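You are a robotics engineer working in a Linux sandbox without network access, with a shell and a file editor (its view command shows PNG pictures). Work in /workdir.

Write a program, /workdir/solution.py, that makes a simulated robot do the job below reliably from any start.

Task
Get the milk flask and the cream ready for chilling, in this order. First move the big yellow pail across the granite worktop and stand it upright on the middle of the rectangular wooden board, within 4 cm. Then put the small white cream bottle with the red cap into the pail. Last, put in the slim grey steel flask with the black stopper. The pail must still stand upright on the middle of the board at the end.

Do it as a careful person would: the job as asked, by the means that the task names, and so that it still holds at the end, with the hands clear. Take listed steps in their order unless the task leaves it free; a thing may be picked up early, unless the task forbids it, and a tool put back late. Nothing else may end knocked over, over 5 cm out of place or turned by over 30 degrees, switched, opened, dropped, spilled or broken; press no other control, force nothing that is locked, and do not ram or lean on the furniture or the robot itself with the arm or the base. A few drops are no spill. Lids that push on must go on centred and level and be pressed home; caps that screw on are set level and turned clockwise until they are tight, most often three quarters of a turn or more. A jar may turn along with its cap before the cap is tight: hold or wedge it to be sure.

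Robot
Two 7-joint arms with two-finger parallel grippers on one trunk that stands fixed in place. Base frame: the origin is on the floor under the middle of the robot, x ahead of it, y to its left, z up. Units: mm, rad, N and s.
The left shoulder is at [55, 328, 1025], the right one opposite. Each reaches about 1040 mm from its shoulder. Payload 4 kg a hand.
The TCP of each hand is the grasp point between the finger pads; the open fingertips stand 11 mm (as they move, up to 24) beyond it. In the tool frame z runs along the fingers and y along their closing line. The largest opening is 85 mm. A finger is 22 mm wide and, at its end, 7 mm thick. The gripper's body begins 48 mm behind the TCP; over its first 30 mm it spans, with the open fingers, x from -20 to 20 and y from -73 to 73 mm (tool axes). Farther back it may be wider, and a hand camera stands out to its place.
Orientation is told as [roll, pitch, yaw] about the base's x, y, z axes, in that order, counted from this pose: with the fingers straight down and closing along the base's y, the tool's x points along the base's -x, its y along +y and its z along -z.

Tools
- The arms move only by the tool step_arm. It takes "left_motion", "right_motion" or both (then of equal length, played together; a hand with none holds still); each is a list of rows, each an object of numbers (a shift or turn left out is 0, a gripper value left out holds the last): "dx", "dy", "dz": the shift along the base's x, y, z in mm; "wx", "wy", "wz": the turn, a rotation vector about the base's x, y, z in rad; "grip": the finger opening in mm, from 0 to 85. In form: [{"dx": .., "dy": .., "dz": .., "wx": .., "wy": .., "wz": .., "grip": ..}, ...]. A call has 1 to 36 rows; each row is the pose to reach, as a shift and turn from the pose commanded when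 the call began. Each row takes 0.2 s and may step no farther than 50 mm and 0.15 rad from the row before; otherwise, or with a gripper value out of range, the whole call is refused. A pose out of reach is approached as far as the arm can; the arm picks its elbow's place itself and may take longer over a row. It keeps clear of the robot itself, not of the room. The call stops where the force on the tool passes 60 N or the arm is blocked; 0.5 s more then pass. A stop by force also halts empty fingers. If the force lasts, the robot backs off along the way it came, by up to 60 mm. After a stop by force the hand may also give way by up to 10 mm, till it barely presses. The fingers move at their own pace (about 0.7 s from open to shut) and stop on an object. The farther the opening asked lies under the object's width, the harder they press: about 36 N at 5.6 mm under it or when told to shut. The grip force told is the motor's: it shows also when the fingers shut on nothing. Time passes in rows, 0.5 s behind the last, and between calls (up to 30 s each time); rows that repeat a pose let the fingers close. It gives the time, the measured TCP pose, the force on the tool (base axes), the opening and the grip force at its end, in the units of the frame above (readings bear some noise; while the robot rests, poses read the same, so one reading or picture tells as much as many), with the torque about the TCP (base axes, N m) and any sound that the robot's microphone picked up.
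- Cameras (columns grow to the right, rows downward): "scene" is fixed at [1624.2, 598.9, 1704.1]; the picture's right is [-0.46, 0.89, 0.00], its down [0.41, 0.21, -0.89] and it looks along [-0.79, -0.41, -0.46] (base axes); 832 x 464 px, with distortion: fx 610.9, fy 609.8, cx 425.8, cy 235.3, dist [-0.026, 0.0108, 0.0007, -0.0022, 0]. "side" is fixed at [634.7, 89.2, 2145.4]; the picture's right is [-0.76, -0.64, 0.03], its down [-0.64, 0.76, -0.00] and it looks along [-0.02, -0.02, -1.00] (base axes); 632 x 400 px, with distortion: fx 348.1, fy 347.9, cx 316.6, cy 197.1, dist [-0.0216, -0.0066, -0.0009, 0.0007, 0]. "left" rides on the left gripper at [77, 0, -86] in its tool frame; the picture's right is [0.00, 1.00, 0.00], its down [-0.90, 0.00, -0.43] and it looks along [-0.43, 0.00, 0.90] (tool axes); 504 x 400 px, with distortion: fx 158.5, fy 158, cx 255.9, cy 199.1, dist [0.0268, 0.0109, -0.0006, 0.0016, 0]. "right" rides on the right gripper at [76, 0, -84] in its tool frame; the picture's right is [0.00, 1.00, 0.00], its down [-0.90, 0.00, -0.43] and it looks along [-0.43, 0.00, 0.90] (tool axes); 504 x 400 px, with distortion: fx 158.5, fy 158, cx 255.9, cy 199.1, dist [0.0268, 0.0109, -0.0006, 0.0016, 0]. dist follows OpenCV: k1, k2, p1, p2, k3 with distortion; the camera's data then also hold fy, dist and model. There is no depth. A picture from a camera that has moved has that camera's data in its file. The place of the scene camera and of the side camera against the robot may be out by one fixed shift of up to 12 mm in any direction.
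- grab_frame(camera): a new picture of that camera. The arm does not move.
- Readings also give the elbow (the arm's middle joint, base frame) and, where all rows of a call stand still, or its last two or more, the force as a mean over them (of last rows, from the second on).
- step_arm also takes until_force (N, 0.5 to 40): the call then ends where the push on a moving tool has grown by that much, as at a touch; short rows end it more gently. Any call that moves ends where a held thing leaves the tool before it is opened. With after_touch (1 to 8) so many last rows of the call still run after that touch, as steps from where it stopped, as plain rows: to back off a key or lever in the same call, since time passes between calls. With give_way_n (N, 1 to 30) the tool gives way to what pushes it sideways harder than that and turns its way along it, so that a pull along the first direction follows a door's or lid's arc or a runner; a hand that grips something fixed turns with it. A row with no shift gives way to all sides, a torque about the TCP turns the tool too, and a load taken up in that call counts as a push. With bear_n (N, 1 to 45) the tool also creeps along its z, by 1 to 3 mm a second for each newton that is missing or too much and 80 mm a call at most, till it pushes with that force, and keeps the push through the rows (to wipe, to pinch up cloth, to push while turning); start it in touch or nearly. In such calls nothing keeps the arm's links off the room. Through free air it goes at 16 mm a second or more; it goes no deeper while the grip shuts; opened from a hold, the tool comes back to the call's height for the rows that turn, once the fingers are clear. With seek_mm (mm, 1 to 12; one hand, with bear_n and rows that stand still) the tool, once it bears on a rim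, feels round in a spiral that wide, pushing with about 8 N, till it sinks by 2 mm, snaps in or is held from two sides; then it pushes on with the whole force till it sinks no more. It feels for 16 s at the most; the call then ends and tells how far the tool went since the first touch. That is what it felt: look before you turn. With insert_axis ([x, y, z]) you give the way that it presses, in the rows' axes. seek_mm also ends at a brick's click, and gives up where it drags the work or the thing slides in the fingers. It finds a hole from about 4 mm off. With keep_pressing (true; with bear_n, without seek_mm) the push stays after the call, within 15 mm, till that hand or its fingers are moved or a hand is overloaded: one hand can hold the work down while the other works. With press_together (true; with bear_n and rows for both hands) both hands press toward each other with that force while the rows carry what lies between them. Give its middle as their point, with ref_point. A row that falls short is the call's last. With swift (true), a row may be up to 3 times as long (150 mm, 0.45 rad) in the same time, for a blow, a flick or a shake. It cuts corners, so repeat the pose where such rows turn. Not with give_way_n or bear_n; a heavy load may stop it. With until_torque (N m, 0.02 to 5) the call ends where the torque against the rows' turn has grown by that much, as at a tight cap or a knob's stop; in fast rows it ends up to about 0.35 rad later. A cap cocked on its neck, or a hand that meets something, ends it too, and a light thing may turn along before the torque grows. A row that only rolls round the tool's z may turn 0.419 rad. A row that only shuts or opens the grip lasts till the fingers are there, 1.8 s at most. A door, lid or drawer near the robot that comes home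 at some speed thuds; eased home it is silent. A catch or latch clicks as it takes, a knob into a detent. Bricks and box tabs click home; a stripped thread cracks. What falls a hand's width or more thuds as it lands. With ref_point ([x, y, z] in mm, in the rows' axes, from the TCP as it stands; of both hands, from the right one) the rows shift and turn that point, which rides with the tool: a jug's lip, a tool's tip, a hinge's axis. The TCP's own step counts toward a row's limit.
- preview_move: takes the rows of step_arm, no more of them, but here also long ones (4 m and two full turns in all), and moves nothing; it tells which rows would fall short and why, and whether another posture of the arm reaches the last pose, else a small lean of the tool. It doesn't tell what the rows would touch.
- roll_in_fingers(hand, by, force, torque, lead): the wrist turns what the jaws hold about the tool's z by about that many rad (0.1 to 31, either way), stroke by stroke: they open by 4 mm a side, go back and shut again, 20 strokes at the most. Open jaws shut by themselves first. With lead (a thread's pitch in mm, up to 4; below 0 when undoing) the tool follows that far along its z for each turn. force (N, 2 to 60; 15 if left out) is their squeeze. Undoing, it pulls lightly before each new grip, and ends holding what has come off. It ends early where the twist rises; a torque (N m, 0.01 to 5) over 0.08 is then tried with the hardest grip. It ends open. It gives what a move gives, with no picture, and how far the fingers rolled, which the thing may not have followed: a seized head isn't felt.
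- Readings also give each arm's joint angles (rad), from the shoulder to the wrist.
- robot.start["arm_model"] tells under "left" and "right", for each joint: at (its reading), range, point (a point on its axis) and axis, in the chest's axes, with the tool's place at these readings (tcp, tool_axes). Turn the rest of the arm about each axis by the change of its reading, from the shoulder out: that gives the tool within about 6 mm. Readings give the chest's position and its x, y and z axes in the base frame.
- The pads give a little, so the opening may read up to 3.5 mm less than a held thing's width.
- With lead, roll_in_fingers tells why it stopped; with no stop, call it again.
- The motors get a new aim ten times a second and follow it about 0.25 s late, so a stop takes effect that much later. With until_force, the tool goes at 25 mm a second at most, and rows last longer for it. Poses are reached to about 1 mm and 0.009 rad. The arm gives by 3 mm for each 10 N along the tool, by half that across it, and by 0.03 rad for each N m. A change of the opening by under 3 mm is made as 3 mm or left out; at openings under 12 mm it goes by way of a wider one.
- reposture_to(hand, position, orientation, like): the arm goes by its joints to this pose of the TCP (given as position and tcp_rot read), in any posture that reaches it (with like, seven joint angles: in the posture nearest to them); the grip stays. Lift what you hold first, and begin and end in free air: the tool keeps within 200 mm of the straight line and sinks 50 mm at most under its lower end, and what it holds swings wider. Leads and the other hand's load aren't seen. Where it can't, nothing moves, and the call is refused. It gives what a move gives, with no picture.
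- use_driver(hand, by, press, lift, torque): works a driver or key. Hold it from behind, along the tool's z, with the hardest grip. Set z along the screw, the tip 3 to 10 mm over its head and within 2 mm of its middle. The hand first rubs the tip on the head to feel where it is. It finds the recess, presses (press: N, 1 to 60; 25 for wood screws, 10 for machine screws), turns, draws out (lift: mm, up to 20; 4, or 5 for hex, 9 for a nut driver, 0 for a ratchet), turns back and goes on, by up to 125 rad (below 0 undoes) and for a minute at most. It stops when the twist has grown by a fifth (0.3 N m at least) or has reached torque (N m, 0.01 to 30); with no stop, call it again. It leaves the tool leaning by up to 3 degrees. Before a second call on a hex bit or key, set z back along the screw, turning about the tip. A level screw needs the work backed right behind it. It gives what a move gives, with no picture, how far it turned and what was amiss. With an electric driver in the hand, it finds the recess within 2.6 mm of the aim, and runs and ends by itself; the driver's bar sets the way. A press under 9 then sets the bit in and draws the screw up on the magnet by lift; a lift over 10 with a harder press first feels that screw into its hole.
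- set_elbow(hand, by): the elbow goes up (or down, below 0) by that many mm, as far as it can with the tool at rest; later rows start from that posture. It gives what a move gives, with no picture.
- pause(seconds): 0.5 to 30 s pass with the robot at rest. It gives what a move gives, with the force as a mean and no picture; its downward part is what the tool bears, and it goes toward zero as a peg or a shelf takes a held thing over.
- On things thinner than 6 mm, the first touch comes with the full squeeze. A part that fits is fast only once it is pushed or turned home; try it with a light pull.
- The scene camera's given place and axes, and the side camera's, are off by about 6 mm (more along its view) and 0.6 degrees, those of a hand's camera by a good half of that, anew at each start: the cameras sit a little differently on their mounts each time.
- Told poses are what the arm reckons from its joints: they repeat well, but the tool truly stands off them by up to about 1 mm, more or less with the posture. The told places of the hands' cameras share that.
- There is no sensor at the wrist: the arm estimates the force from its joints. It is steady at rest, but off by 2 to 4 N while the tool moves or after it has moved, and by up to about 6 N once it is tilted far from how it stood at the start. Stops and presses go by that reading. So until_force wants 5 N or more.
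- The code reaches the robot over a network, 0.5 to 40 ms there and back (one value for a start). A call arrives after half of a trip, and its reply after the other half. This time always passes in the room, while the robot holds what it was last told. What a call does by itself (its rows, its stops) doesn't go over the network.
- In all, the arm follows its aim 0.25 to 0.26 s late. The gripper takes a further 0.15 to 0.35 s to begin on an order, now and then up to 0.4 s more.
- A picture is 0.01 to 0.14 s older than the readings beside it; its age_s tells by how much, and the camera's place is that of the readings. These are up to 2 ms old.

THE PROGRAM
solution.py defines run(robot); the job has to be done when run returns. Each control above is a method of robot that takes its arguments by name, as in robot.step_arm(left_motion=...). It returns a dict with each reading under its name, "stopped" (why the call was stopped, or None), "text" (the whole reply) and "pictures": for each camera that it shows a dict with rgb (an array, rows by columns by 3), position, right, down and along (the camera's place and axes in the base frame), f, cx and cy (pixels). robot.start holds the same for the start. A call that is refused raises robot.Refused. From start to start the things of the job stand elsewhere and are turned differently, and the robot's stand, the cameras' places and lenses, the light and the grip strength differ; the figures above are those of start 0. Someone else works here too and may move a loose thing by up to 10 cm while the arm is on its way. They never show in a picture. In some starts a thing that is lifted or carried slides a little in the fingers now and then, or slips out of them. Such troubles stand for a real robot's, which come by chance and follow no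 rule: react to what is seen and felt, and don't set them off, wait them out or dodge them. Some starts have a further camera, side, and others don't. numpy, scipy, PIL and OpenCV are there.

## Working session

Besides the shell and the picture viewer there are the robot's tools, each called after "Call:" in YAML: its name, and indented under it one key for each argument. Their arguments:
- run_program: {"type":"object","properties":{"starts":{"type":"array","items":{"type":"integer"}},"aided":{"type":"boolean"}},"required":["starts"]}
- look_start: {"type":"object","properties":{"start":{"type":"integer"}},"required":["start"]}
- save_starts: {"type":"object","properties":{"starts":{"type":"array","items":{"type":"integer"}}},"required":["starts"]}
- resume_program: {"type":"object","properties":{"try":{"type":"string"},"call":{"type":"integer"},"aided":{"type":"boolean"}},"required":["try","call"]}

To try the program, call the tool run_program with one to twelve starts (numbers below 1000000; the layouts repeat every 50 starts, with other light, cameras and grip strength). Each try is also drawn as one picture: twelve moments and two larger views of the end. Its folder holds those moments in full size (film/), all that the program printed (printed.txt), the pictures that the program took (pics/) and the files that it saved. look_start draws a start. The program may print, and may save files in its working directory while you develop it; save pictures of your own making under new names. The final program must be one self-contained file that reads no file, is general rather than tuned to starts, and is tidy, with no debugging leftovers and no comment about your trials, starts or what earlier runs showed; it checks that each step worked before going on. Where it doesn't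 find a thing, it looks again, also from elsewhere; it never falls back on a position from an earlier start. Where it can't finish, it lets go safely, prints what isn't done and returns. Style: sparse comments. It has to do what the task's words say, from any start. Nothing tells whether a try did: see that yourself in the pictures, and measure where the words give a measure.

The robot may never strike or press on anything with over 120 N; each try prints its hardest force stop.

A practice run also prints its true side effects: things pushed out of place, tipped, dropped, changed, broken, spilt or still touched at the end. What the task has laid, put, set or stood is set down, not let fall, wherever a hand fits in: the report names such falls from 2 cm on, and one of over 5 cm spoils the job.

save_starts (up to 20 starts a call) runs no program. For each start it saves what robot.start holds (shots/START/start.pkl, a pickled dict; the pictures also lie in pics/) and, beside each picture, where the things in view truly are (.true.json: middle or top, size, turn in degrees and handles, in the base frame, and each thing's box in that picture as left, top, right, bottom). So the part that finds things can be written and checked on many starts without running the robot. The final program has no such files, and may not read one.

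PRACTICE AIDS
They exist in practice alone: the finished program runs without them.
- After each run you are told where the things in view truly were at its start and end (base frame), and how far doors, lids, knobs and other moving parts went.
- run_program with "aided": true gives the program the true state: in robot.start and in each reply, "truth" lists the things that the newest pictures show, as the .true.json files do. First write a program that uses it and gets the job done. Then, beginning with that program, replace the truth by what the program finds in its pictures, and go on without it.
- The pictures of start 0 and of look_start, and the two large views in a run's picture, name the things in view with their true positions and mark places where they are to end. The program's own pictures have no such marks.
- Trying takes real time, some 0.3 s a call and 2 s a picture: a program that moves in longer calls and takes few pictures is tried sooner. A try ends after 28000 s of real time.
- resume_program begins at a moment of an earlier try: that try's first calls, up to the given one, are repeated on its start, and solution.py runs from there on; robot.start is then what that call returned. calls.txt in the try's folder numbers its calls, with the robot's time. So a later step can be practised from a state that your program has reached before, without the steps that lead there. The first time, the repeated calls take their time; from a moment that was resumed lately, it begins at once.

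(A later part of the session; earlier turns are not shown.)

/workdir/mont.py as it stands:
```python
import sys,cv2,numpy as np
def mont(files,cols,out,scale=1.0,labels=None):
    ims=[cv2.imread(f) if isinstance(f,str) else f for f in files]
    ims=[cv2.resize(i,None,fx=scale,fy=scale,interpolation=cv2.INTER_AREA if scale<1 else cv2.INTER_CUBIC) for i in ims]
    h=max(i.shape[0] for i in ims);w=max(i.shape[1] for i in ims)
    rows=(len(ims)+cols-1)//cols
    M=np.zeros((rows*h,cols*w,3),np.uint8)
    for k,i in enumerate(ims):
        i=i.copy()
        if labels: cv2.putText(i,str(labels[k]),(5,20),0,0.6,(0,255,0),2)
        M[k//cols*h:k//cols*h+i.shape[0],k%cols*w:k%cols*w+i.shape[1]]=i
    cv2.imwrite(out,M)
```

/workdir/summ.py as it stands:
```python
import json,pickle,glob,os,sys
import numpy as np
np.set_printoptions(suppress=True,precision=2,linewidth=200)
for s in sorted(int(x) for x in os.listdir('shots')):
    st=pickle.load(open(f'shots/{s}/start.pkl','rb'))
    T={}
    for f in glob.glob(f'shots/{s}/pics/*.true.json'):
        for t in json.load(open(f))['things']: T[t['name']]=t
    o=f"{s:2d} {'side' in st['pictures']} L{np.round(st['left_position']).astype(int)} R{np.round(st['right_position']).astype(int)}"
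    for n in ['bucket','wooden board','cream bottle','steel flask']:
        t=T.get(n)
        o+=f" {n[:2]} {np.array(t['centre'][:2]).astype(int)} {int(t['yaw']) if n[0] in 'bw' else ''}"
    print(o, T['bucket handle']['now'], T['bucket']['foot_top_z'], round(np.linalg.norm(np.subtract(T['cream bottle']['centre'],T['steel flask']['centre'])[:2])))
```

```bash
cd /workdir; python3 summ.py | tail -20 | cut -c1-135; cat > data.py <<'E'
import json,pickle,glob,os,numpy as np
np.set_printoptions(suppress=True,precision=2,linewidth=200)
def starts(): return sorted(int(x) for x in os.listdir('/workdir/shots'))
def load(s):
    st=pickle.load(open(f'/workdir/shots/{s}/start.pkl','rb'))
    T={}
    for f in glob.glob(f'/workdir/shots/{s}/pics/*.true.json'):
        for t in json.load(open(f))['things']: T[t['name']]=t
    return st,T
E
python3 - <<'E'
from data import *
L=np.array([60,330]);R=np.array([60,-330])
o=[]
for s in range(50):
    st,T=load(s)
    f=lambda n,S:round(np.linalg.norm(np.array(T[n]['centre'][:2])-S))
    g=lambda a,b:round(np.linalg.norm(np.array(T[a]['centre'][:2])-T[b]['centre'][:2]))
    o.append(f"{s}: bo {f('wooden board',L)}/{f('wooden board',R)} cr {f('cream bottle',L)}/{f('cream bottle',R)} fl {f('steel flask',L)}/{f('steel flask',R)} b-c {g('wooden board','cream bottle')} b-f {g('wooden board','steel flask')}")
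for i in range(25): print(o[i].ljust(62),o[i+25])
E
```

```text
50 True L[ 374  335 1130] R[ 374 -336 1129] bu [627 311] -140 wo [810  81] 40 cr [ 721 -206]  st [ 809 -292]  93.0 [900.0, 1165.0] 123
51 True L[ 374  335 1129] R[ 374 -336 1129] bu [573 358] -136 wo [782 170] -136 cr [ 725 -222]  st [ 847 -430]  93.0 [900.0, 1165.0] 24
52 True L[ 374  334 1129] R[ 374 -336 1129] bu [612 382] 144 wo [851 230] -129 cr [830 -72]  st [ 936 -309]  93.0 [900.0, 1165.0] 260
53 True L[ 374  335 1129] R[ 373 -335 1129] bu [629 394] 130 wo [911 247] 45 cr [ 801 -143]  st [ 962 -271]  93.0 [900.0, 1165.0] 206
54 True L[ 373  335 1129] R[ 374 -336 1129] bu [673 362] -133 wo [894 153] -43 cr [840 -63]  st [ 903 -262]  93.0 [900.0, 1165.0] 209
55 True L[ 374  336 1129] R[ 373 -336 1129] bu [617 419] 50 wo [854 218] 137 cr [ 799 -186]  st [ 882 -286]  93.0 [900.0, 1165.0] 130
71 True L[ 203  774 1130] R[ 374 -336 1129] bu [266 658] -6 wo [590 664] -115 cr [734 384]  st [982 307]  93.0 [900.0, 1165.0] 260
85 True L[ 374  335 1129] R[ 374 -335 1129] bu [713 332] -136 wo [976 166] 134 cr [ 875 -379]  st [ 944 -289]  93.0 [900.0, 1165.0] 113
93 True L[ 373  335 1130] R[ 374 -336 1129] bu [613 404] -46 wo [858 265] -128 cr [989 168]  st [803 -77]  93.0 [900.0, 1165.0] 308
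97 True L[ 374  335 1129] R[ 374 -336 1129] bu [731 268] -141 wo [924  64] -141 cr [ 953 -106]  st [ 879 -480]  93.0 [900.0, 1165.0] 38
1000 True L[ 374  335 1130] R[ 374 -335 1129] bu [627 311] -140 wo [810  81] 40 cr [ 721 -206]  st [ 809 -292]  93.0 [900.0, 1165.0] 12
1001 True L[ 374  336 1130] R[ 374 -335 1129] bu [573 358] -136 wo [782 170] -136 cr [ 725 -222]  st [ 847 -430]  93.0 [900.0, 1165.0] 
1002 True L[ 374  336 1130] R[ 374 -335 1129] bu [612 382] 144 wo [851 230] -129 cr [830 -72]  st [ 936 -309]  93.0 [900.0, 1165.0] 260
1003 True L[ 373  336 1129] R[ 374 -335 1129] bu [629 394] 130 wo [911 247] 45 cr [ 801 -143]  st [ 962 -271]  93.0 [900.0, 1165.0] 206
50004 True L[ 373  336 1129] R[ 374 -335 1129] bu [673 362] -133 wo [894 153] -43 cr [840 -63]  st [ 903 -262]  93.0 [900.0, 1165.0] 20
50005 True L[ 374  335 1129] R[ 374 -335 1129] bu [617 419] 50 wo [854 218] 137 cr [ 799 -186]  st [ 882 -286]  93.0 [900.0, 1165.0] 13
777706 True L[ 373  335 1130] R[ 373 -335 1129] bu [635 366] -122 wo [884 249] -129 cr [802 -79]  st [ 969 -174]  93.0 [900.0, 1165.0] 
777707 True L[ 374  335 1130] R[ 374 -336 1129] bu [595 360] -134 wo [811 180] -134 cr [ 750 -125]  st [ 674 -194]  93.0 [900.0, 1165.0
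999908 True L[ 374  336 1130] R[ 373 -335 1129] bu [657 330] -139 wo [819 111] -136 cr [ 799 -247]  st [ 830 -368]  93.0 [900.0, 1165.0
999921 True L[ 203  774 1130] R[ 374 -335 1129] bu [266 658] -6 wo [590 664] -115 cr [734 384]  st [982 307]  93.0 [900.0, 1165.0] 260
0: bo 790/855 cr 851/673 fl 974/750 b-c 300 b-f 373            25: bo 830/932 cr 1003/756 fl 788/684 b-c 468 b-f 297
1: bo 740/878 cr 864/674 fl 1094/793 b-c 396 b-f 604           26: bo 860/943 cr 889/668 fl 1090/826 b-c 410 b-f 496
2: bo 797/969 cr 869/812 fl 1084/876 b-c 303 b-f 546           27: bo 838/870 cr 850/612 fl 953/692 b-c 354 b-f 378
3: bo 855/1028 cr 879/764 fl 1084/904 b-c 405 b-f 521          28: bo 767/877 cr 794/576 fl 1097/783 b-c 403 b-f 586
4: bo 853/964 cr 873/824 fl 1030/846 b-c 223 b-f 415           29: bo 788/898 cr 797/614 fl 1152/837 b-c 374 b-f 618
5: bo 802/965 cr 901/753 fl 1027/823 b-c 408 b-f 505           30: bo 796/906 cr 924/663 fl 1107/823 b-c 468 b-f 559
6: bo 828/1007 cr 847/783 fl 1039/922 b-c 338 b-f 431          31: bo 865/944 cr 840/666 fl 1063/809 b-c 357 b-f 471
7: bo 766/908 cr 827/720 fl 807/629 b-c 311 b-f 398            32: bo 775/941 cr 821/678 fl 953/834 b-c 395 b-f 379
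8: bo 790/878 cr 938/744 fl 1039/771 b-c 359 b-f 479           33: bo 797/946 cr 957/1010 fl 958/792 b-c 180 b-f 417
9: bo 862/921 cr 859/619 fl 962/752 b-c 406 b-f 360            34: bo 805/963 cr 803/693 fl 986/762 b-c 363 b-f 510
10: bo 796/995 cr 789/685 fl 988/864 b-c 412 b-f 447           35: bo 931/1042 cr 1080/816 fl 1079/885 b-c 554 b-f 456
11: bo 835/936 cr 849/760 fl 945/716 b-c 257 b-f 434           36: bo 784/940 cr 796/682 fl 909/722 b-c 354 b-f 440
12: bo 783/945 cr 839/658 fl 958/805 b-c 437 b-f 418           37: bo 791/946 cr 906/781 fl 1141/865 b-c 364 b-f 628
13: bo 864/880 cr 1020/946 fl 1007/738 b-c 173 b-f 382         38: bo 834/829 cr 1036/791 fl 1129/811 b-c 334 b-f 461
14: bo 789/857 cr 908/784 fl 941/701 b-c 244 b-f 386           39: bo 774/988 cr 825/765 fl 984/831 b-c 362 b-f 499
15: bo 838/914 cr 861/685 fl 956/723 b-c 332 b-f 406           40: bo 844/816 cr 844/566 fl 1004/715 b-c 327 b-f 345
16: bo 854/959 cr 803/648 fl 1136/851 b-c 376 b-f 574          41: bo 839/975 cr 919/795 fl 856/675 b-c 352 b-f 430
17: bo 840/850 cr 864/630 fl 1086/742 b-c 316 b-f 492          42: bo 871/955 cr 962/920 fl 1063/816 b-c 179 b-f 468
18: bo 822/875 cr 1025/733 fl 921/642 b-c 461 b-f 422          43: bo 801/995 cr 943/1054 fl 847/785 b-c 163 b-f 346
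19: bo 811/931 cr 823/674 fl 1172/916 b-c 355 b-f 576          44: bo 778/884 cr 824/695 fl 1179/869 b-c 294 b-f 623
20: bo 762/909 cr 809/686 fl 998/789 b-c 337 b-f 470           45: bo 806/972 cr 788/715 fl 852/818 b-c 334 b-f 268
21: bo 626/1126 cr 676/982 fl 922/1121 b-c 315 b-f 530         46: bo 858/946 cr 949/699 fl 1091/810 b-c 452 b-f 527
22: bo 838/902 cr 889/660 fl 1083/791 b-c 381 b-f 498          47: bo 904/950 cr 994/921 fl 1152/833 b-c 172 b-f 546
23: bo 763/885 cr 782/687 fl 1076/842 b-c 275 b-f 503          48: bo 855/889 cr 980/775 fl 895/663 b-c 319 b-f 350
24: bo 823/927 cr 796/711 fl 1132/862 b-c 268 b-f 550          49: bo 855/832 cr 914/619 fl 1139/776 b-c 350 b-f 497
```

```bash
cd /workdir; cat > devlib.py <<'E'
import math, pickle, time
import numpy as np, cv2
from scipy.spatial.transform import Rotation as Rot, Slerp
np.set_printoptions(suppress=True,precision=2,linewidth=200)
R0=np.diag([-1.,1,-1])
def tool(head,pitch):
    c,s=math.cos(pitch),math.sin(pitch)
    z=np.array([c*math.cos(head),c*math.sin(head),-s]); y=np.array([math.sin(head),-math.cos(head),0])
    return np.column_stack([np.cross(y,z),y,z])
class Bot:
    def __init__(s,robot):
        s.r=robot; s.last=dict(robot.start); s.n=0; s.log=[]
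    def up(s,rep):
        s.last.update(rep); return rep
    def pose(s,h):
        return np.array(s.last[h+'_position'],float), Rot.from_euler('xyz',s.last[h+'_tcp_rot']).as_matrix()@R0
    def rows(s,h,way,step=40,turn=0.12,grip=None):
        p0,Q0=s.pose(h); rows=[]; p,Q=p0,Q0
        for p1,Q1 in way:
            w=Rot.from_matrix(Q1@Q.T).as_rotvec()
            n=max(1,math.ceil(np.linalg.norm(p1-p)/step),math.ceil(np.linalg.norm(w)/turn))
            for k in range(1,n+1):
                d=p+(p1-p)*k/n-p0; v=Rot.from_matrix(Rot.from_rotvec(w*k/n).as_matrix()@Q@Q0.T).as_rotvec()
                r=dict(zip(['dx','dy','dz','wx','wy','wz'],map(float,[*d,*v])))
                if grip is not None: r['grip']=grip
                rows.append(r)
            p,Q=np.array(p1,float),Q1
        return rows
    def move(s,h,p,Q=None,step=40,turn=0.12,grip=None,**kw):
        if Q is None: Q=s.pose(h)[1]
        p=np.array(p,float)
        while True:
            rows=s.rows(h,[(p,Q)],step,turn,grip)
            rep=s.up(s.r.step_arm(**{h+'_motion':rows[:20]},**kw))
            if len(rows)<=20 or rep['stopped']: break
        a,B=s.pose(h)
        print(h,'->',a,'err %.1f %.3f'%(np.linalg.norm(a-p),Rot.from_matrix(B@Q.T).magnitude()),'F',rep[h+'_contact_force'],'T',rep[h+'_ft_torque'],'op',rep[h+'_opening'],rep[h+'_grip_force'],'q',np.array(rep[h+'_joint angles']),'elb',np.array(rep[h+'_elbow']).round(),rep['stopped'],list(rep.get('pictures',{})))
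        return rep
    def grip(s,h,g):
        rep=s.up(s.r.step_arm(**{h+'_motion':[{'grip':g}]*3}))
        print(h,'grip',g,'->',rep[h+'_opening'],rep[h+'_grip_force'],'F',rep[h+'_contact_force'],'T',rep[h+'_ft_torque'])
        return rep
    def pic(s,cam,tag=''):
        rep=s.up(s.r.grab_frame(camera=cam)); s.n+=1
        pickle.dump(dict(s.last),open(f'f{s.n:02d}_{cam}_{tag}.pkl','wb'))
        cv2.imwrite(f'f{s.n:02d}_{cam}_{tag}.png',rep['pictures'][cam]['rgb'][...,::-1])
        return rep
def truth(rep):
    t=rep['truth']
    if isinstance(t,dict): t=t.get('things',t)
    return {x['name']:x for x in t}
E
cat > solution.py <<'E'
import sys; sys.path.insert(0,'/workdir')
from devlib import *
def run(robot):
    b=Bot(robot)
    print(type(robot.start['truth']), str(robot.start['truth'])[:200])
    T=truth(robot.start)
    for h in ['left','right']:
        p,Q=b.pose(h)
        rep=b.move(h,p+[0,0,170])
        if h=='left': print(rep.keys()); print(rep['text'])
        b.move(h,p+[0,0,170],Rot.from_rotvec([0,0,-1.5]).as_matrix()@Q)
        b.move(h,p+[0,0,170],Rot.from_rotvec([0,0,-3.1]).as_matrix()@Q)
        b.move(h,[500,p[1]*0.8,1330],tool(0,math.radians(45)))
        rep=b.pic(h,'survey')
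        if h=='left': print(rep.keys()); print(rep['text'][:300])
    r=robot.preview_move(right_motion=b.rows('right',[(np.array([1100,-330,1100.]),tool(0,math.radians(45)))],step=20))
    print(r)
    for name,zg in [('cream bottle',1060),('steel flask',1100)]:
        c=np.array(T[name]['centre']); c[2]=zg
        Q=tool(math.atan2(c[1]+330,c[0]-60),math.radians(45))
        b.move('right',c-Q[:,2]*160,Q,grip=85); b.pic('right','160')
        b.move('right',c-Q[:,2]*80,Q); b.pic('right','80')
        b.move('right',c,Q,step=15); b.pic('right','0')
        b.grip('right',0)
        b.pic('right','shut')
        b.move('right',c+[0,0,60],Q,step=15)
        rep=b.up(robot.pause(seconds=1)); print(rep['right_contact_force'],rep['right_ft_torque'])
        rep=b.pic('scene','lift'); print(truth(rep)[name])
        Q2=tool(math.atan2(c[1]+330,c[0]-60),math.radians(25))
        b.move('right',c+[0,0,60],Q2)
        rep=b.pic('scene','tilt'); print(truth(rep)[name])
        b.move('right',c+[0,0,15],Q,step=15)
        rep=b.move('right',c+[0,0,-8],Q,step=3,until_force=6); print(rep['text'][:200])
        b.grip('right',85)
        b.move('right',c-Q[:,2]*160,Q)
E
```

```text
(no output)
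```

Call:
run_program:
  starts: [0]
  aided: true

```text
start 0: the program crashed; ended at 53 s after 63 calls; force stops 0; side effects: none; picture: runs/005_start0/film.png
truly, at the start (base frame, mm): bucket middle [627.0, 311.0, 1032.0], turned -140.0 degrees; wooden board middle [810.0, 81.0, 908.0], turned 40.0 degrees; cream bottle middle [721.0, -206.0, 984.0], turned 29.0 degrees; pail top [627.0, 311.0, 904.0], turned -140.0 degrees; steel flask middle [809.0, -292.0, 1017.0], turned 40.0 degrees; bucket handle middle [541.0, 413.0, 1138.0], turned to 93.0 degrees (shut 93.0, open -93.0); oven temperature knob middle [376.0, -417.0, 792.0], turned to 0.0 degrees (shut 0.0, open 255.0); oven timer knob middle [478.0, -331.0, 792.0], turned to 0.0 degrees (shut 0.0, open 240.0); black scarf middle [233.0, 624.0, 946.0], its own corners [[237.0, 806.0, 903.0], [110.0, 648.0, 846.0], [234.0, 502.0, 851.0], [401.0, 593.0, 906.0]], 46% lying open; lid middle [721.0, -206.0, 1063.0], turned 29.0 degrees; oven function knob middle [270.0, -506.0, 792.0], turned to 0.0 degrees (shut 0.0, open 120.0); bombilla straw middle [682.0, 585.0, 990.0], turned 62.0 degrees; steel flask stopper middle [809.0, -292.0, 1127.0], turned 40.0 degrees
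truly, at the end (base frame, mm): bucket middle [627.0, 311.0, 1032.0], turned -140.0 degrees; wooden board middle [810.0, 81.0, 908.0], turned 40.0 degrees; cream bottle middle [721.0, -206.0, 984.0], turned 29.0 degrees; pail top [627.0, 311.0, 904.0], turned -140.0 degrees; steel flask middle [809.0, -292.0, 1017.0], turned 40.0 degrees; bucket handle middle [541.0, 413.0, 1138.0], turned to 93.0 degrees (shut 93.0, open -93.0); lid middle [721.0, -206.0, 1063.0], turned 29.0 degrees
truly, parts that move: bucket handle turns from 93 (shut) to -93 (open) degrees: 93 at the start, 93 to 93 on the way, 93 at the end; oven temperature knob turns from 0 (shut) to 255 (open) degrees: 0 at the start, 0 to 0 on the way, 0 at the end; oven timer knob turns from 0 (shut) to 240 (open) degrees: 0 at the start, 0 to 0 on the way, 0 at the end; oven function knob turns from 0 (shut) to 120 (open) degrees: 0 at the start, 0 to 0 on the way, 0 at the end
joint 6 at its end (1 is at the shoulder); short by 21.0 mm and 0.0 rad)
right_position: [373.8, -335.9, 1129.4]
right_tcp_rot: [0.0, 0.0, -0.002]
right_contact_force: [1.3, -1.5, -1.2]
right_ft_torque: [0.22, 0.16, -0.05]
right_opening: 85.3
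right_grip_force: 0.0
right_joint angles: [1.389, 0.365, 1.937, 1.621, -0.34, 1.649, -2.601]
right_elbow: [101.9, -178.9, 1416.1]
left joints allow a turn about the tool's z of: [5.934, 0.0]
chest position: [-0.1, -0.1, 1024.8]
chest axes: [[1.0, 0.0, 0.0], [0.0, 1.0, 0.0], [0.0, 0.0, 1.0]]
left -> [ 373.1  335.6 1282. ] err 17.3 1.038 F [-2.1, -0.3, 0.0] T [0.21, -0.3, -0.04] op 85.3 0.1 q [-3.03 -0.08 -2.9   1.   -0.02  2.05 -2.56] elb [  93.  308. 1444.] None []
left -> [ 373.1  335.6 1285.7] err 13.6 1.517 F [-0.9, 0.7, -0.7] T [-0.07, 0.14, 0.1] op 85.3 0.1 q [-2.96 -0.08 -2.81  0.99 -0.04  2.06 -1.42] elb [  94.  306. 1444.] None []
left -> [ 499.8  268.1 1329.4] err 0.7 0.009 F [-2.6, 1.7, -0.3] T [-0.13, -0.1, -0.06] op 85.3 0.1 q [-2.17  0.18 -2.56  1.37  0.37  1.18 -0.35] elb [   6.  378. 1440.] None []
dict_keys(['stopped', 'text', 'taken', 'truth', 'pictures'])
taken
right -> [ 373.9 -335.8 1278.4] err 21.1 0.006 F [1.0, 0.2, -3.2] T [0.04, 0.02, 0.04] op 85.3 0.1 q [ 0.94  0.12  1.19  1.04 -0.12  2.06 -2.96] elb [ 100. -291. 1442.] None []
right -> [ 373.4 -335.7 1279.3] err 20.2 1.392 F [1.7, -1.1, -1.8] T [0.3, 0.15, 0.0] op 85.3 0.0 q [ 1.02  0.12  1.28  1.04 -0.13  2.05 -3.06] elb [  97. -288. 1442.] None []
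right -> [ 367.3 -347.7 1254. ] err 47.5 2.381 F [2.3, 0.2, -2.1] T [0.0, 0.21, -0.06] op 85.3 0.0 q [ 1.18  0.51  2.22  1.25 -0.53  2.05 -3.06] elb [ 154. -142. 1390.] None []
right -> [ 370.5 -349.3 1246.5] err 173.9 2.383 F [0.3, -0.2, -0.6] T [0.04, -0.1, -0.01] op 85.3 0.0 q [ 1.15  0.56  2.3   1.31 -0.61  2.05 -3.07] elb [ 167. -131. 1380.] None []
Traceback (most recent call last):
  File "solution.py", line 16, in run
    r=robot.preview_move(right_motion=b.rows('right',[(np.array([1100,-330,1100.]),tool(0,math.radians(45)))],step=20))
Refused: the rows must be a list of 1 to 36 entries
```

```bash
cd /workdir; sed -i 's/\[0,0,-1.5\]/[0,0,1.5]/; s/\[0,0,-3.1\]/[0,0,3.1]/; s/p+\[0,0,170\]/p+[0,0,120]/; s/tool(0,math.radians(45)))\],step=20/tool(0,math.radians(45)))],step=25/' solution.py; sed -i "s/; print(rep\['text'\])$//" solution.py; ls runs/005_start0 runs/005_start0/pics | head -30; head -c 600 runs/005_start0/printed.txt
```

```text
runs/005_start0:
calls.txt
f01_left_survey.pkl
f01_left_survey.png
f02_right_survey.pkl
f02_right_survey.png
film
film.png
pics
printed.txt
solution.py

runs/005_start0/pics:
000_left.json
000_left.png
000_right.json
000_right.png
000_scene.json
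000_scene.png
000_side.json
000_side.png
008_left.json
008_left.png
071_right.json
071_right.png
<class 'list'> [{'name': 'bucket', 'centre': [627.0, 311.0, 1032.0], 'size': [280.0, 276.0, 265.0], 'yaw': -140.0, 'tilt': 0, 'foot_top_z': [900.0, 1165.0]}, {'name': 'wooden board', 'centre': [810.0, 81.0, 908.0], 
left -> [ 373.6  335.1 1278.4] err 20.9 0.006 F [-0.2, 1.0, -0.9] T [-0.13, 0.07, -0.03] op 85.3 0.1 q [-2.68 -0.11 -2.46  1.   -0.09  2.06 -2.96] elb [  99.  292. 1442.] None []
dict_keys(['stopped', 'text', 't', 'left_position', 'left_tcp_rot', 'left_contact_force', 'left_ft_torque', 'left_opening', 'left_grip_force', 'left_joint angles', 'left_elbow', 'left hand out of reach, ap
```

Call:
run_program:
  starts: [0]
  aided: true

```text
start 0: the program ran to its end; ended at 69 s after 73 calls; force stops 0; side effects: none; picture: runs/006_start0/film.png
truly, at the start (base frame, mm): bucket middle [627.0, 311.0, 1032.0], turned -140.0 degrees; wooden board middle [810.0, 81.0, 908.0], turned 40.0 degrees; cream bottle middle [721.0, -206.0, 984.0], turned 29.0 degrees; pail top [627.0, 311.0, 904.0], turned -140.0 degrees; steel flask middle [809.0, -292.0, 1017.0], turned 40.0 degrees; bucket handle middle [541.0, 413.0, 1138.0], turned to 93.0 degrees (shut 93.0, open -93.0); oven temperature knob middle [376.0, -417.0, 792.0], turned to 0.0 degrees (shut 0.0, open 255.0); oven timer knob middle [478.0, -331.0, 792.0], turned to 0.0 degrees (shut 0.0, open 240.0); black scarf middle [233.0, 624.0, 946.0], its own corners [[237.0, 806.0, 903.0], [110.0, 648.0, 846.0], [234.0, 502.0, 851.0], [401.0, 593.0, 906.0]], 46% lying open; lid middle [721.0, -206.0, 1063.0], turned 29.0 degrees; oven function knob middle [270.0, -506.0, 792.0],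 turned to 0.0 degrees (shut 0.0, open 120.0); bombilla straw middle [682.0, 585.0, 990.0], turned 62.0 degrees; steel flask stopper middle [809.0, -292.0, 1127.0], turned 40.0 degrees
truly, at the end (base frame, mm): bucket middle [627.0, 311.0, 1032.0], turned -140.0 degrees; wooden board middle [810.0, 81.0, 908.0], turned 40.0 degrees; cream bottle middle [713.0, -207.0, 984.0], turned 32.0 degrees; pail top [627.0, 311.0, 904.0], turned -140.0 degrees; steel flask middle [798.0, -292.0, 1018.0], turned 40.0 degrees; steel flask stopper middle [800.0, -293.0, 1128.0], turned 40.0 degrees; lid middle [713.0, -207.0, 1063.0], turned 32.0 degrees; bucket handle middle [541.0, 413.0, 1138.0], turned to 93.0 degrees (shut 93.0, open -93.0); thermos jug stopper middle [996.0, -411.0, 1192.0], turned 85.0 degrees; thermos jug middle [999.0, -385.0, 1050.0], turned 85.0 degrees; kettle cord middle [925.0, -252.0, 904.0]; kettle plug middle [906.0, -121.0, 921.0], turned -50.0 degrees; kettle lid middle [1084.0, -168.0, 1115.0], turned to -0.0 degrees (shut 0.0, open 82.0); black scarf middle [233.0, 624.0, 946.0], its own corners [[237.0, 806.0, 903.0], [110.0, 648.0, 846.0], [234.0, 502.0, 851.0], [401.0, 593.0, 906.0]], 46% lying open; salt jar middle [948.0, -614.0, 1045.0], turned -140.0 degrees
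truly, parts that move: bucket handle turns from 93 (shut) to -93 (open) degrees: 93 at the start, 93 to 93 on the way, 93 at the end; oven temperature knob turns from 0 (shut) to 255 (open) degrees: 0 at the start, 0 to 0 on the way, 0 at the end; oven timer knob turns from 0 (shut) to 240 (open) degrees: 0 at the start, 0 to 0 on the way, 0 at the end; oven function knob turns from 0 (shut) to 120 (open) degrees: 0 at the start, 0 to 0 on the way, 0 at the end; kettle switch turns from 0 (shut) to 14 (open) degrees: 0 at the start, 0 to 0 on the way, 0 at the end; kettle lid turns from 0 (shut) to 82 (open) degrees: -0 at the start, -0 to -0 on the way, -0 at the end
_force: 0.0
le
right grip 85 -> 85.3 0.1 F [2.0, 0.9, -3.7] T [0.05, -0.01, -0.17]
right -> [ 609.6 -227.1 1173.2] err 0.3 0.005 F [0.9, -0.1, 0.4] T [0.06, 0.01, -0.02] op 84.7 0.1 q [ 0.5   0.07  0.34  1.68 -0.07  0.61  0.07] elb [  89. -321. 1445.] None []
right -> [ 697.3 -297.6 1213.4] err 1.3 0.009 F [3.4, -0.9, -2.5] T [0.19, -0.08, 0.0] op 85.3 0.0 q [ 0.34  0.26  0.4   1.32 -0.19  0.81  0.13] elb [ 167. -299. 1431.] None []
right -> [ 751.7 -294.1 1155.5] err 1.5 0.004 F [2.3, -0.8, -2.1] T [0.2, -0.09, 0.11] op 84.7 0.1 q [ 0.28  0.4   0.36  1.31 -0.27  0.68  0.18] elb [ 221. -290. 1411.] None []
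right -> [ 809.  -292.7 1102.9] err 3.0 0.005 F [-0.5, -0.2, 0.6] T [0.01, -0.13, 0.02] op 85.3 0.0 q [ 0.24  0.56  0.34  1.22 -0.35  0.61  0.24] elb [ 282. -282. 1379.] None []
right grip 0 -> 70.5 36.0 F [1.7, -1.5, 1.0] T [0.12, 0.09, 0.07]
right -> [ 808.9 -291.4 1157.5] err 2.6 0.004 F [1.9, -2.1, -5.3] T [0.23, 0.13, 0.2] op 70.5 35.8 q [ 0.24  0.55  0.37  1.07 -0.32  0.78  0.19] elb [ 277. -282. 1382.] None []
[2.2, -1.1, -5.3] [0.15, 0.06, 0.04]
{'name': 'steel flask', 'centre': [809.0, -289.0, 1073.0], 'size': [74.0, 74.0, 235.0], 'yaw': 40.0, 'tilt': 1, 'foot_top_z': [954.0, 1191.0]}
right -> [ 808.8 -292.4 1159.8] err 0.5 0.007 F [3.6, 0.0, -4.9] T [0.15, -0.02, -0.08] op 70.5 35.7 q [ 0.09  0.43  0.06  1.51 -0.52  0.07  0.51] elb [ 237. -320. 1407.] None []
{'name': 'steel flask', 'centre': [834.0, -290.0, 1078.0], 'size': [74.0, 74.0, 235.0], 'yaw': 42.0, 'tilt': 16, 'foot_top_z': [951.0, 1205.0]}
right -> [ 808.9 -292.2 1114.4] err 0.6 0.005 F [2.3, -2.5, -4.1] T [0.28, 0.08, 0.19] op 70.5 36.1 q [ 0.25  0.56  0.37  1.19 -0.36  0.65  0.24] elb [ 279. -279. 1380.] None []
right -> [ 808.8 -291.4 1105.1] err 13.1 0.006 F [1.8, -0.4, -4.0] T [0.16, -0.06, 0.05] op 70.5 35.3 q [ 0.25  0.56  0.36  1.22 -0.37  0.62  0.24] elb [ 281. -279. 1380.] stopped in row 7 (right hand): the force on the tool changed by as much as was asked; the commanded pose now lies on the row's line, as far along as the tool got []
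t: 66.1
left_position: [372.5, 345.0, 1227.1]
left_tcp_rot: [-0.071, -0.06, 0.796]
left_contact_force: [-2.5, 1.0, 0.7]
left_ft_torque: [0.04, -0.63, -0.01]
left_opening: 85.3
left_grip_force: 0.0
lef
right grip 85 -> 84.7 0.1 F [0.2, -1.8, -0.9] T [0.25, -0.18, 0.17]
right -> [ 695.9 -297.6 1212.4] err 0.8 0.004 F [1.6, -1.0, -1.8] T [0.24, -0.14, 0.16] op 85.3 0.1 q [ 0.37  0.25  0.43  1.35 -0.21  0.78  0.15] elb [ 162. -297. 1432.] None []
```

```bash
cd /workdir; cut -c1-230 runs/006_start0/printed.txt | head -36; python3 -c "
from mont import *
import glob
f=sorted(glob.glob('runs/006_start0/f*_right_*.png')+glob.glob('runs/006_start0/f*_left_*.png'));print(f)
mont(f[:10],4,'v/a.png',1)
"
```

```text
<class 'list'> [{'name': 'bucket', 'centre': [627.0, 311.0, 1032.0], 'size': [280.0, 276.0, 265.0], 'yaw': -140.0, 'tilt': 0, 'foot_top_z': [900.0, 1165.0]}, {'name': 'wooden board', 'centre': [810.0, 81.0, 908.0], 
left -> [ 373.4  335.6 1249.7] err 0.5 0.003 F [-1.5, -0.3, 1.0] T [0.23, -0.16, -0.05] op 85.3 0.0 q [-2.11 -0.31 -1.46  1.13 -0.35  2.02 -2.65] elb [ 120.  208. 1423.] None []
dict_keys(['stopped', 'text', 't', 'left_position', 'left_tcp_rot', 'left_contact_force', 'left_ft_torque', 'left_opening', 'left_grip_force', 'left_joint angles', 'left_elbow', 'right_position', 'right_tcp_rot', 'right_contact_fo
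left -> [ 373.7  335.8 1248.6] err 0.8 1.004 F [-0.6, 0.7, -0.1] T [-0.07, -0.16, -0.06] op 85.3 0.0 q [-2.12 -0.38 -1.36  1.13 -0.41  2.05 -3.06] elb [ 135.  188. 1414.] None []
left -> [ 369.7  342.5 1233.6] err 17.7 2.388 F [-1.3, -0.2, 1.3] T [0.07, -0.11, -0.01] op 85.3 0.1 q [-2.11 -0.52 -1.09  1.24 -0.55  2.05 -3.06] elb [ 162.  144. 1388.] None []
left -> [ 372.5  344.9 1227.1] err 180.9 2.394 F [-0.5, 0.5, 0.3] T [0.15, -0.13, -0.21] op 85.3 0.1 q [-2.13 -0.56 -1.    1.3  -0.63  2.05 -3.06] elb [ 173.  134. 1380.] None []
dict_keys(['stopped', 'text', 'taken', 'truth', 'pictures'])
taken
right -> [ 373.2 -336.  1249.2] err 0.6 0.003 F [1.3, -1.3, -2.2] T [0.13, 0.03, 0.02] op 85.3 0.1 q [ 1.24  0.29  1.82  1.18 -0.31  2.01 -2.68] elb [ 114. -215. 1426.] None []
right -> [ 374.3 -335.8 1249.7] err 0.6 0.007 F [1.7, 0.1, -1.2] T [-0.04, 0.13, -0.01] op 85.3 0.1 q [ 1.15  0.08  1.35  1.17 -0.09  1.96 -1.48] elb [  86. -296. 1444.] None []
right -> [ 374.1 -336.1 1248.8] err 0.7 0.004 F [0.2, -1.1, -0.8] T [0.06, 0.03, -0.04] op 85.3 0.1 q [ 0.98  0.05  1.1   1.18 -0.05  1.94  0.06] elb [  83. -312. 1445.] None []
right -> [ 500.  -269.  1330.8] err 0.8 0.007 F [3.0, -2.1, -1.9] T [0.25, 0.05, 0.08] op 85.3 0.1 q [ 1.16 -0.24  0.6   1.4   0.52  1.24 -0.51] elb [  28. -419. 1435.] None []
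{'stopped': None, 'text': 'right hand would fall short: row 19, 20, 21, 22, 23, 24, 25, 26 (row 19: joint 4 at its end (1 is at the shoulder); short by 20.0 mm and 0.0 rad; no clear posture reaches the last pose from here)', 'righ
right -> [ 610.2 -227.3 1172.6] err 0.8 0.004 F [3.1, 0.3, -1.6] T [0.05, 0.25, -0.02] op 85.3 0.2 q [ 1.15  0.09  1.08  1.69 -0.24  0.64  0.21] elb [  87. -292. 1443.] None []
right -> [ 665.2 -215.5 1116.9] err 1.0 0.005 F [1.6, 0.3, -1.2] T [0.07, -0.12, 0.0] op 85.3 0.1 q [ 0.82  0.29  0.84  1.67 -0.57  0.54  0.47] elb [ 150. -244. 1427.] None []
right -> [ 720.8 -206.1 1059.9] err 0.2 0.007 F [2.7, -0.7, -2.9] T [0.0, -0.09, 0.07] op 85.3 0.2 q [ 0.63  0.46  0.66  1.62 -0.76  0.44  0.63] elb [ 216. -224. 1401.] None []
right grip 0 -> 32.8 35.7 F [3.9, -1.0, 2.1] T [0.13, -0.22, -0.09]
right -> [ 719.5 -205.2 1115.1] err 5.2 0.007 F [1.1, -0.6, -6.7] T [0.15, -0.26, 0.03] op 32.8 35.2 q [ 0.69  0.42  0.76  1.49 -0.64  0.62  0.49] elb [ 201. -224. 1407.] None []
[1.3, -1.4, -6.0] [0.22, -0.16, 0.15]
{'name': 'cream bottle', 'centre': [714.0, -205.0, 1034.0], 'size': [62.0, 62.0, 168.0], 'yaw': 28.0, 'tilt': 1, 'foot_top_z': [950.0, 1119.0]}
right -> [ 721.1 -205.9 1119.2] err 0.8 0.008 F [2.1, 0.4, -7.5] T [0.1, -0.41, -0.01] op 32.8 34.8 q [ 0.07  0.32 -0.15  1.83 -0.29 -0.15  0.32] elb [ 192. -327. 1424.] None []
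{'name': 'cream bottle', 'centre': [742.0, -201.0, 1042.0], 'size': [62.0, 62.0, 168.0], 'yaw': 29.0, 'tilt': 19, 'foot_top_z': [950.0, 1134.0]}
right -> [ 721.  -206.3 1075.5] err 0.6 0.006 F [2.5, 1.1, -4.7] T [-0.04, 0.09, -0.02] op 32.8 34.4 q [ 0.36  0.4   0.26  1.58 -0.3   0.4   0.25] elb [ 215. -278. 1412.] None []
right -> [ 721.3 -206.  1065.7] err 13.7 0.001 F [2.4, -0.8, -3.8] T [0.22, 0.18, 0.05] op 32.8 34.6 q [ 0.35  0.41  0.25  1.59 -0.3   0.39  0.26] elb [ 220. -277. 1411.] stopped in row 7 (right hand): the force on the tool change
t: 49.1
left_position: [372.4, 345.0, 1227.1]
left_tcp_rot: [-0.072, -0.06, 0.796]
left_contact_force: [-1.3, -0.1, 1.4]
left_ft_torque: [0.25, -0.34, -0.21]
left_opening: 85.3
left_grip_force: 0.0
le
right grip 85 -> 85.3 0.1 F [2.0, 0.9, -3.7] T [0.05, -0.01, -0.17]
right -> [ 609.6 -227.1 1173.2] err 0.3 0.005 F [0.9, -0.1, 0.4] T [0.06, 0.01, -0.02] op 84.7 0.1 q [ 0.5   0.07  0.34  1.68 -0.07  0.61  0.07] elb [  89. -321. 1445.] None []
right -> [ 697.3 -297.6 1213.4] err 1.3 0.009 F [3.4, -0.9, -2.5] T [0.19, -0.08, 0.0] op 85.3 0.0 q [ 0.34  0.26  0.4   1.32 -0.19  0.81  0.13] elb [ 167. -299. 1431.] None []
right -> [ 751.7 -294.1 1155.5] err 1.5 0.004 F [2.3, -0.8, -2.1] T [0.2, -0.09, 0.11] op 84.7 0.1 q [ 0.28  0.4   0.36  1.31 -0.27  0.68  0.18] elb [ 221. -290. 1411.] None []
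['runs/006_start0/f01_left_survey.png', 'runs/006_start0/f02_right_survey.png', 'runs/006_start0/f03_right_160.png', 'runs/006_start0/f04_right_80.png', 'runs/006_start0/f05_right_0.png', 'runs/006_start0/f06_right_shut.png', 'runs/006_start0/f09_right_160.png', 'runs/006_start0/f10_right_80.png', 'runs/006_start0/f11_right_0.png', 'runs/006_start0/f12_right_shut.png']
```

View /workdir/v/a.png

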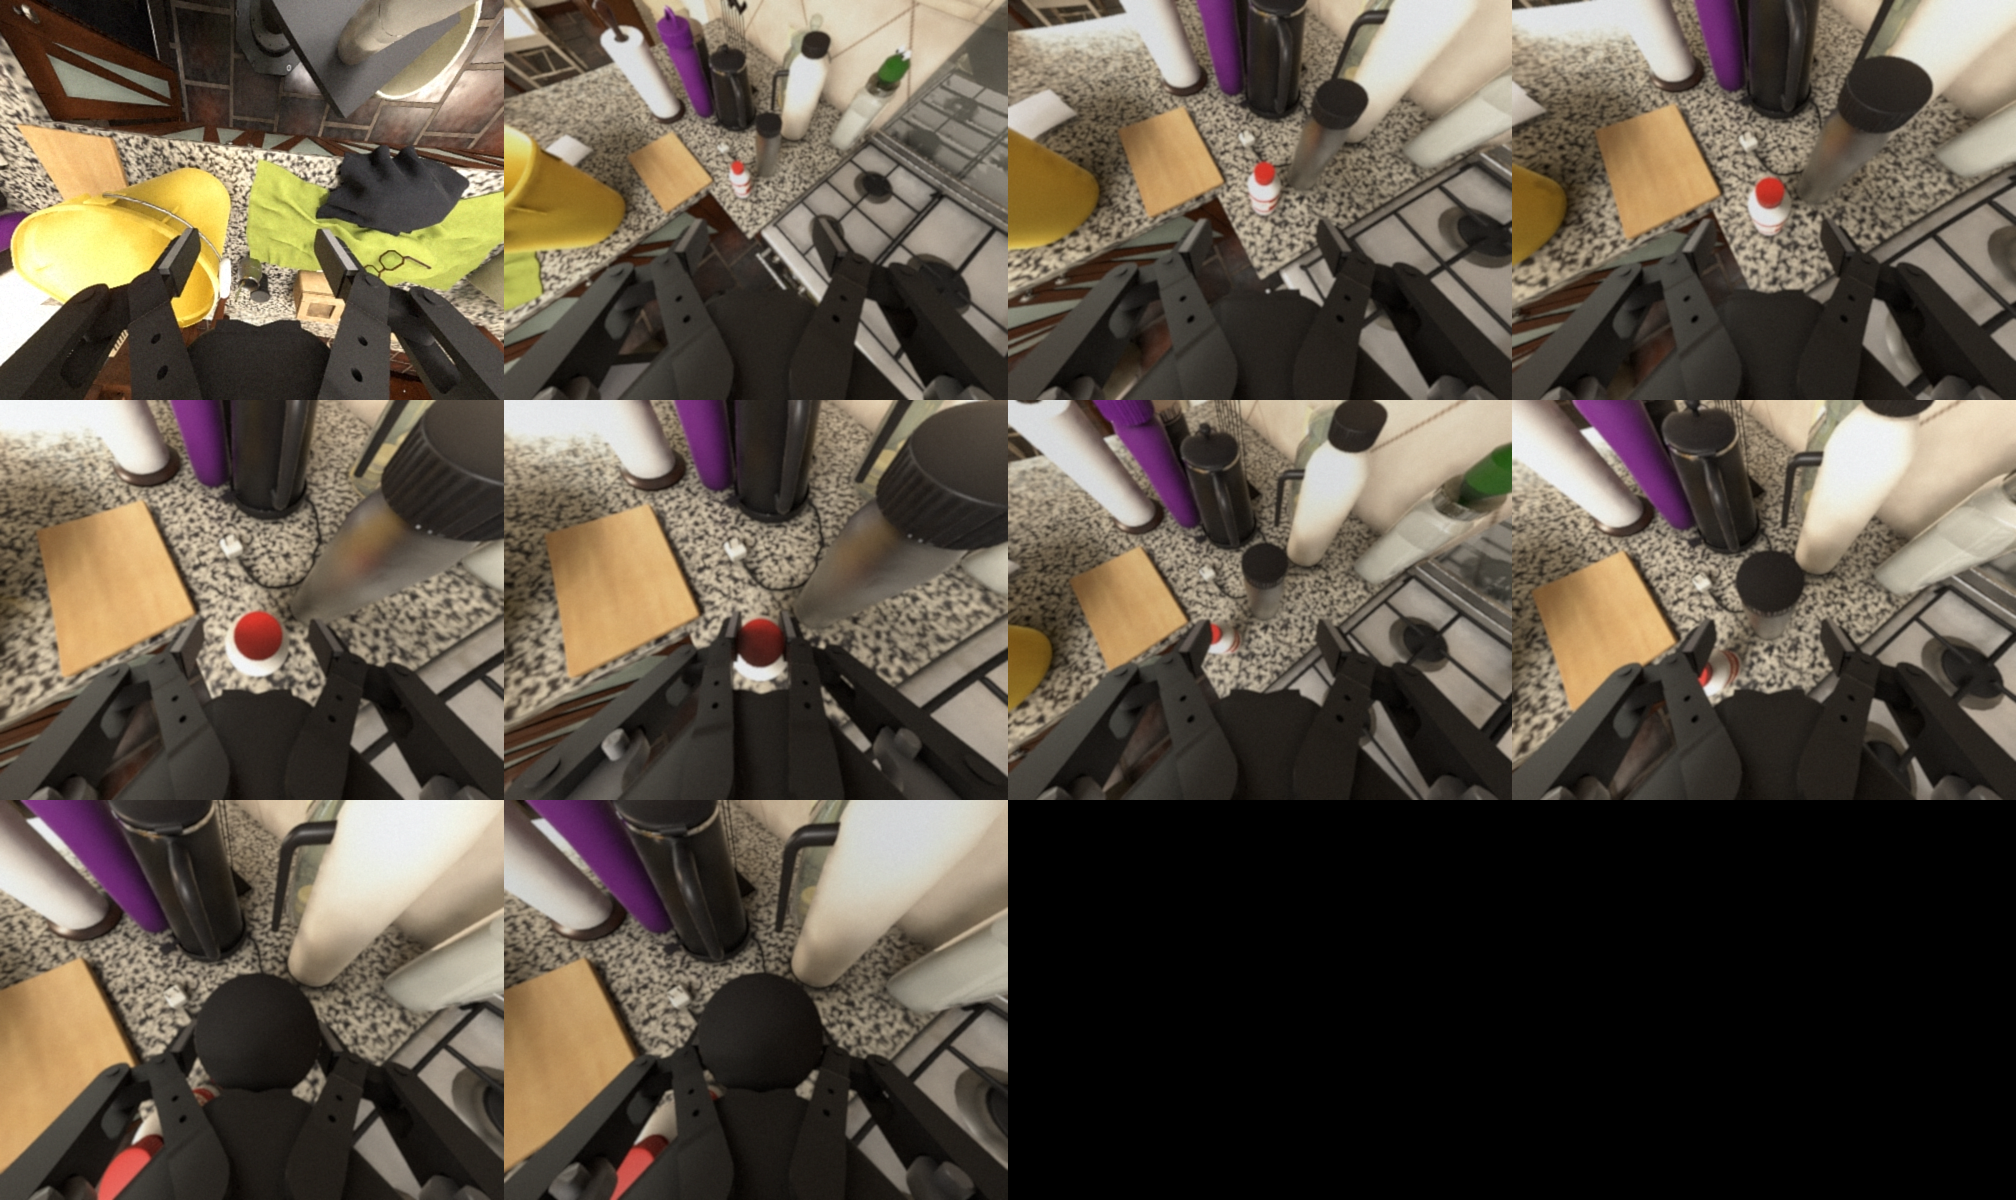

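```bash
cd /workdir; cat >> data.py <<'E'
import cv2
def proj(p,X):
    d=np.asarray(X,float)-p['position']
    z=d@p['along']; x=d@p['right']/z; y=d@p['down']/z
    k1,k2,p1,p2,k3=p['dist']; r2=x*x+y*y; g=1+k1*r2+k2*r2*r2+k3*r2**3
    return np.stack([p['f']*(x*g+2*p1*x*y+p2*(r2+2*x*x))+p['cx'],p['fy']*(y*g+p1*(r2+2*y*y)+2*p2*x*y)+p['cy']],-1)
def rect(p,c,hw,z0,z1,k=2):
    d=np.array(c[:2])-p['position'][:2]; d/=np.linalg.norm(d); u=np.array([d[1],-d[0],0])
    a,z=np.meshgrid(np.arange(-hw,hw,1/k),np.arange(z1,z0,-1/k))
    X=np.array([c[0],c[1],0])+a[...,None]*u+z[...,None]*np.array([0,0,1.])
    uv=proj(p,X).astype(np.float32)
    im=cv2.remap(p['rgb'][...,::-1].copy(),uv[...,0],uv[...,1],cv2.INTER_CUBIC)
    for zz in range(900,z1,20):
        y=int((z1-zz)*k); cv2.line(im,(0,y),(8,y),(0,255,0)); cv2.putText(im,str(zz-900),(10,y+4),0,0.35,(0,255,0))
    for a in range(-hw//10*10,hw,10):
        x=int((a+hw)*k); cv2.line(im,(x,0),(x,12 if a%50==0 else 6),(0,255,0)); cv2.line(im,(x,im.shape[0]-(12 if a%50==0 else 6)),(x,im.shape[0]),(0,255,0))
    return im
E
python3 - <<'E'
from data import *
from mont import *
ims=[]
for s in [1,10,15]:
    st,T=load(s)
    for n in ['cream bottle','steel flask']:
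        ims.append(rect(st['pictures']['scene'],T[n]['centre'],60,880,1170,2.5))
a=np.hstack(ims)
ims=[]
for s in [2,6,18]:
    st,T=load(s)
    ims.append(rect(st['pictures']['scene'],T['bucket']['centre'],170,860,1210,1.75))
b=np.hstack(ims)
mont([a,b],1,'v/a.png')
E
```

```text
(no output)
```

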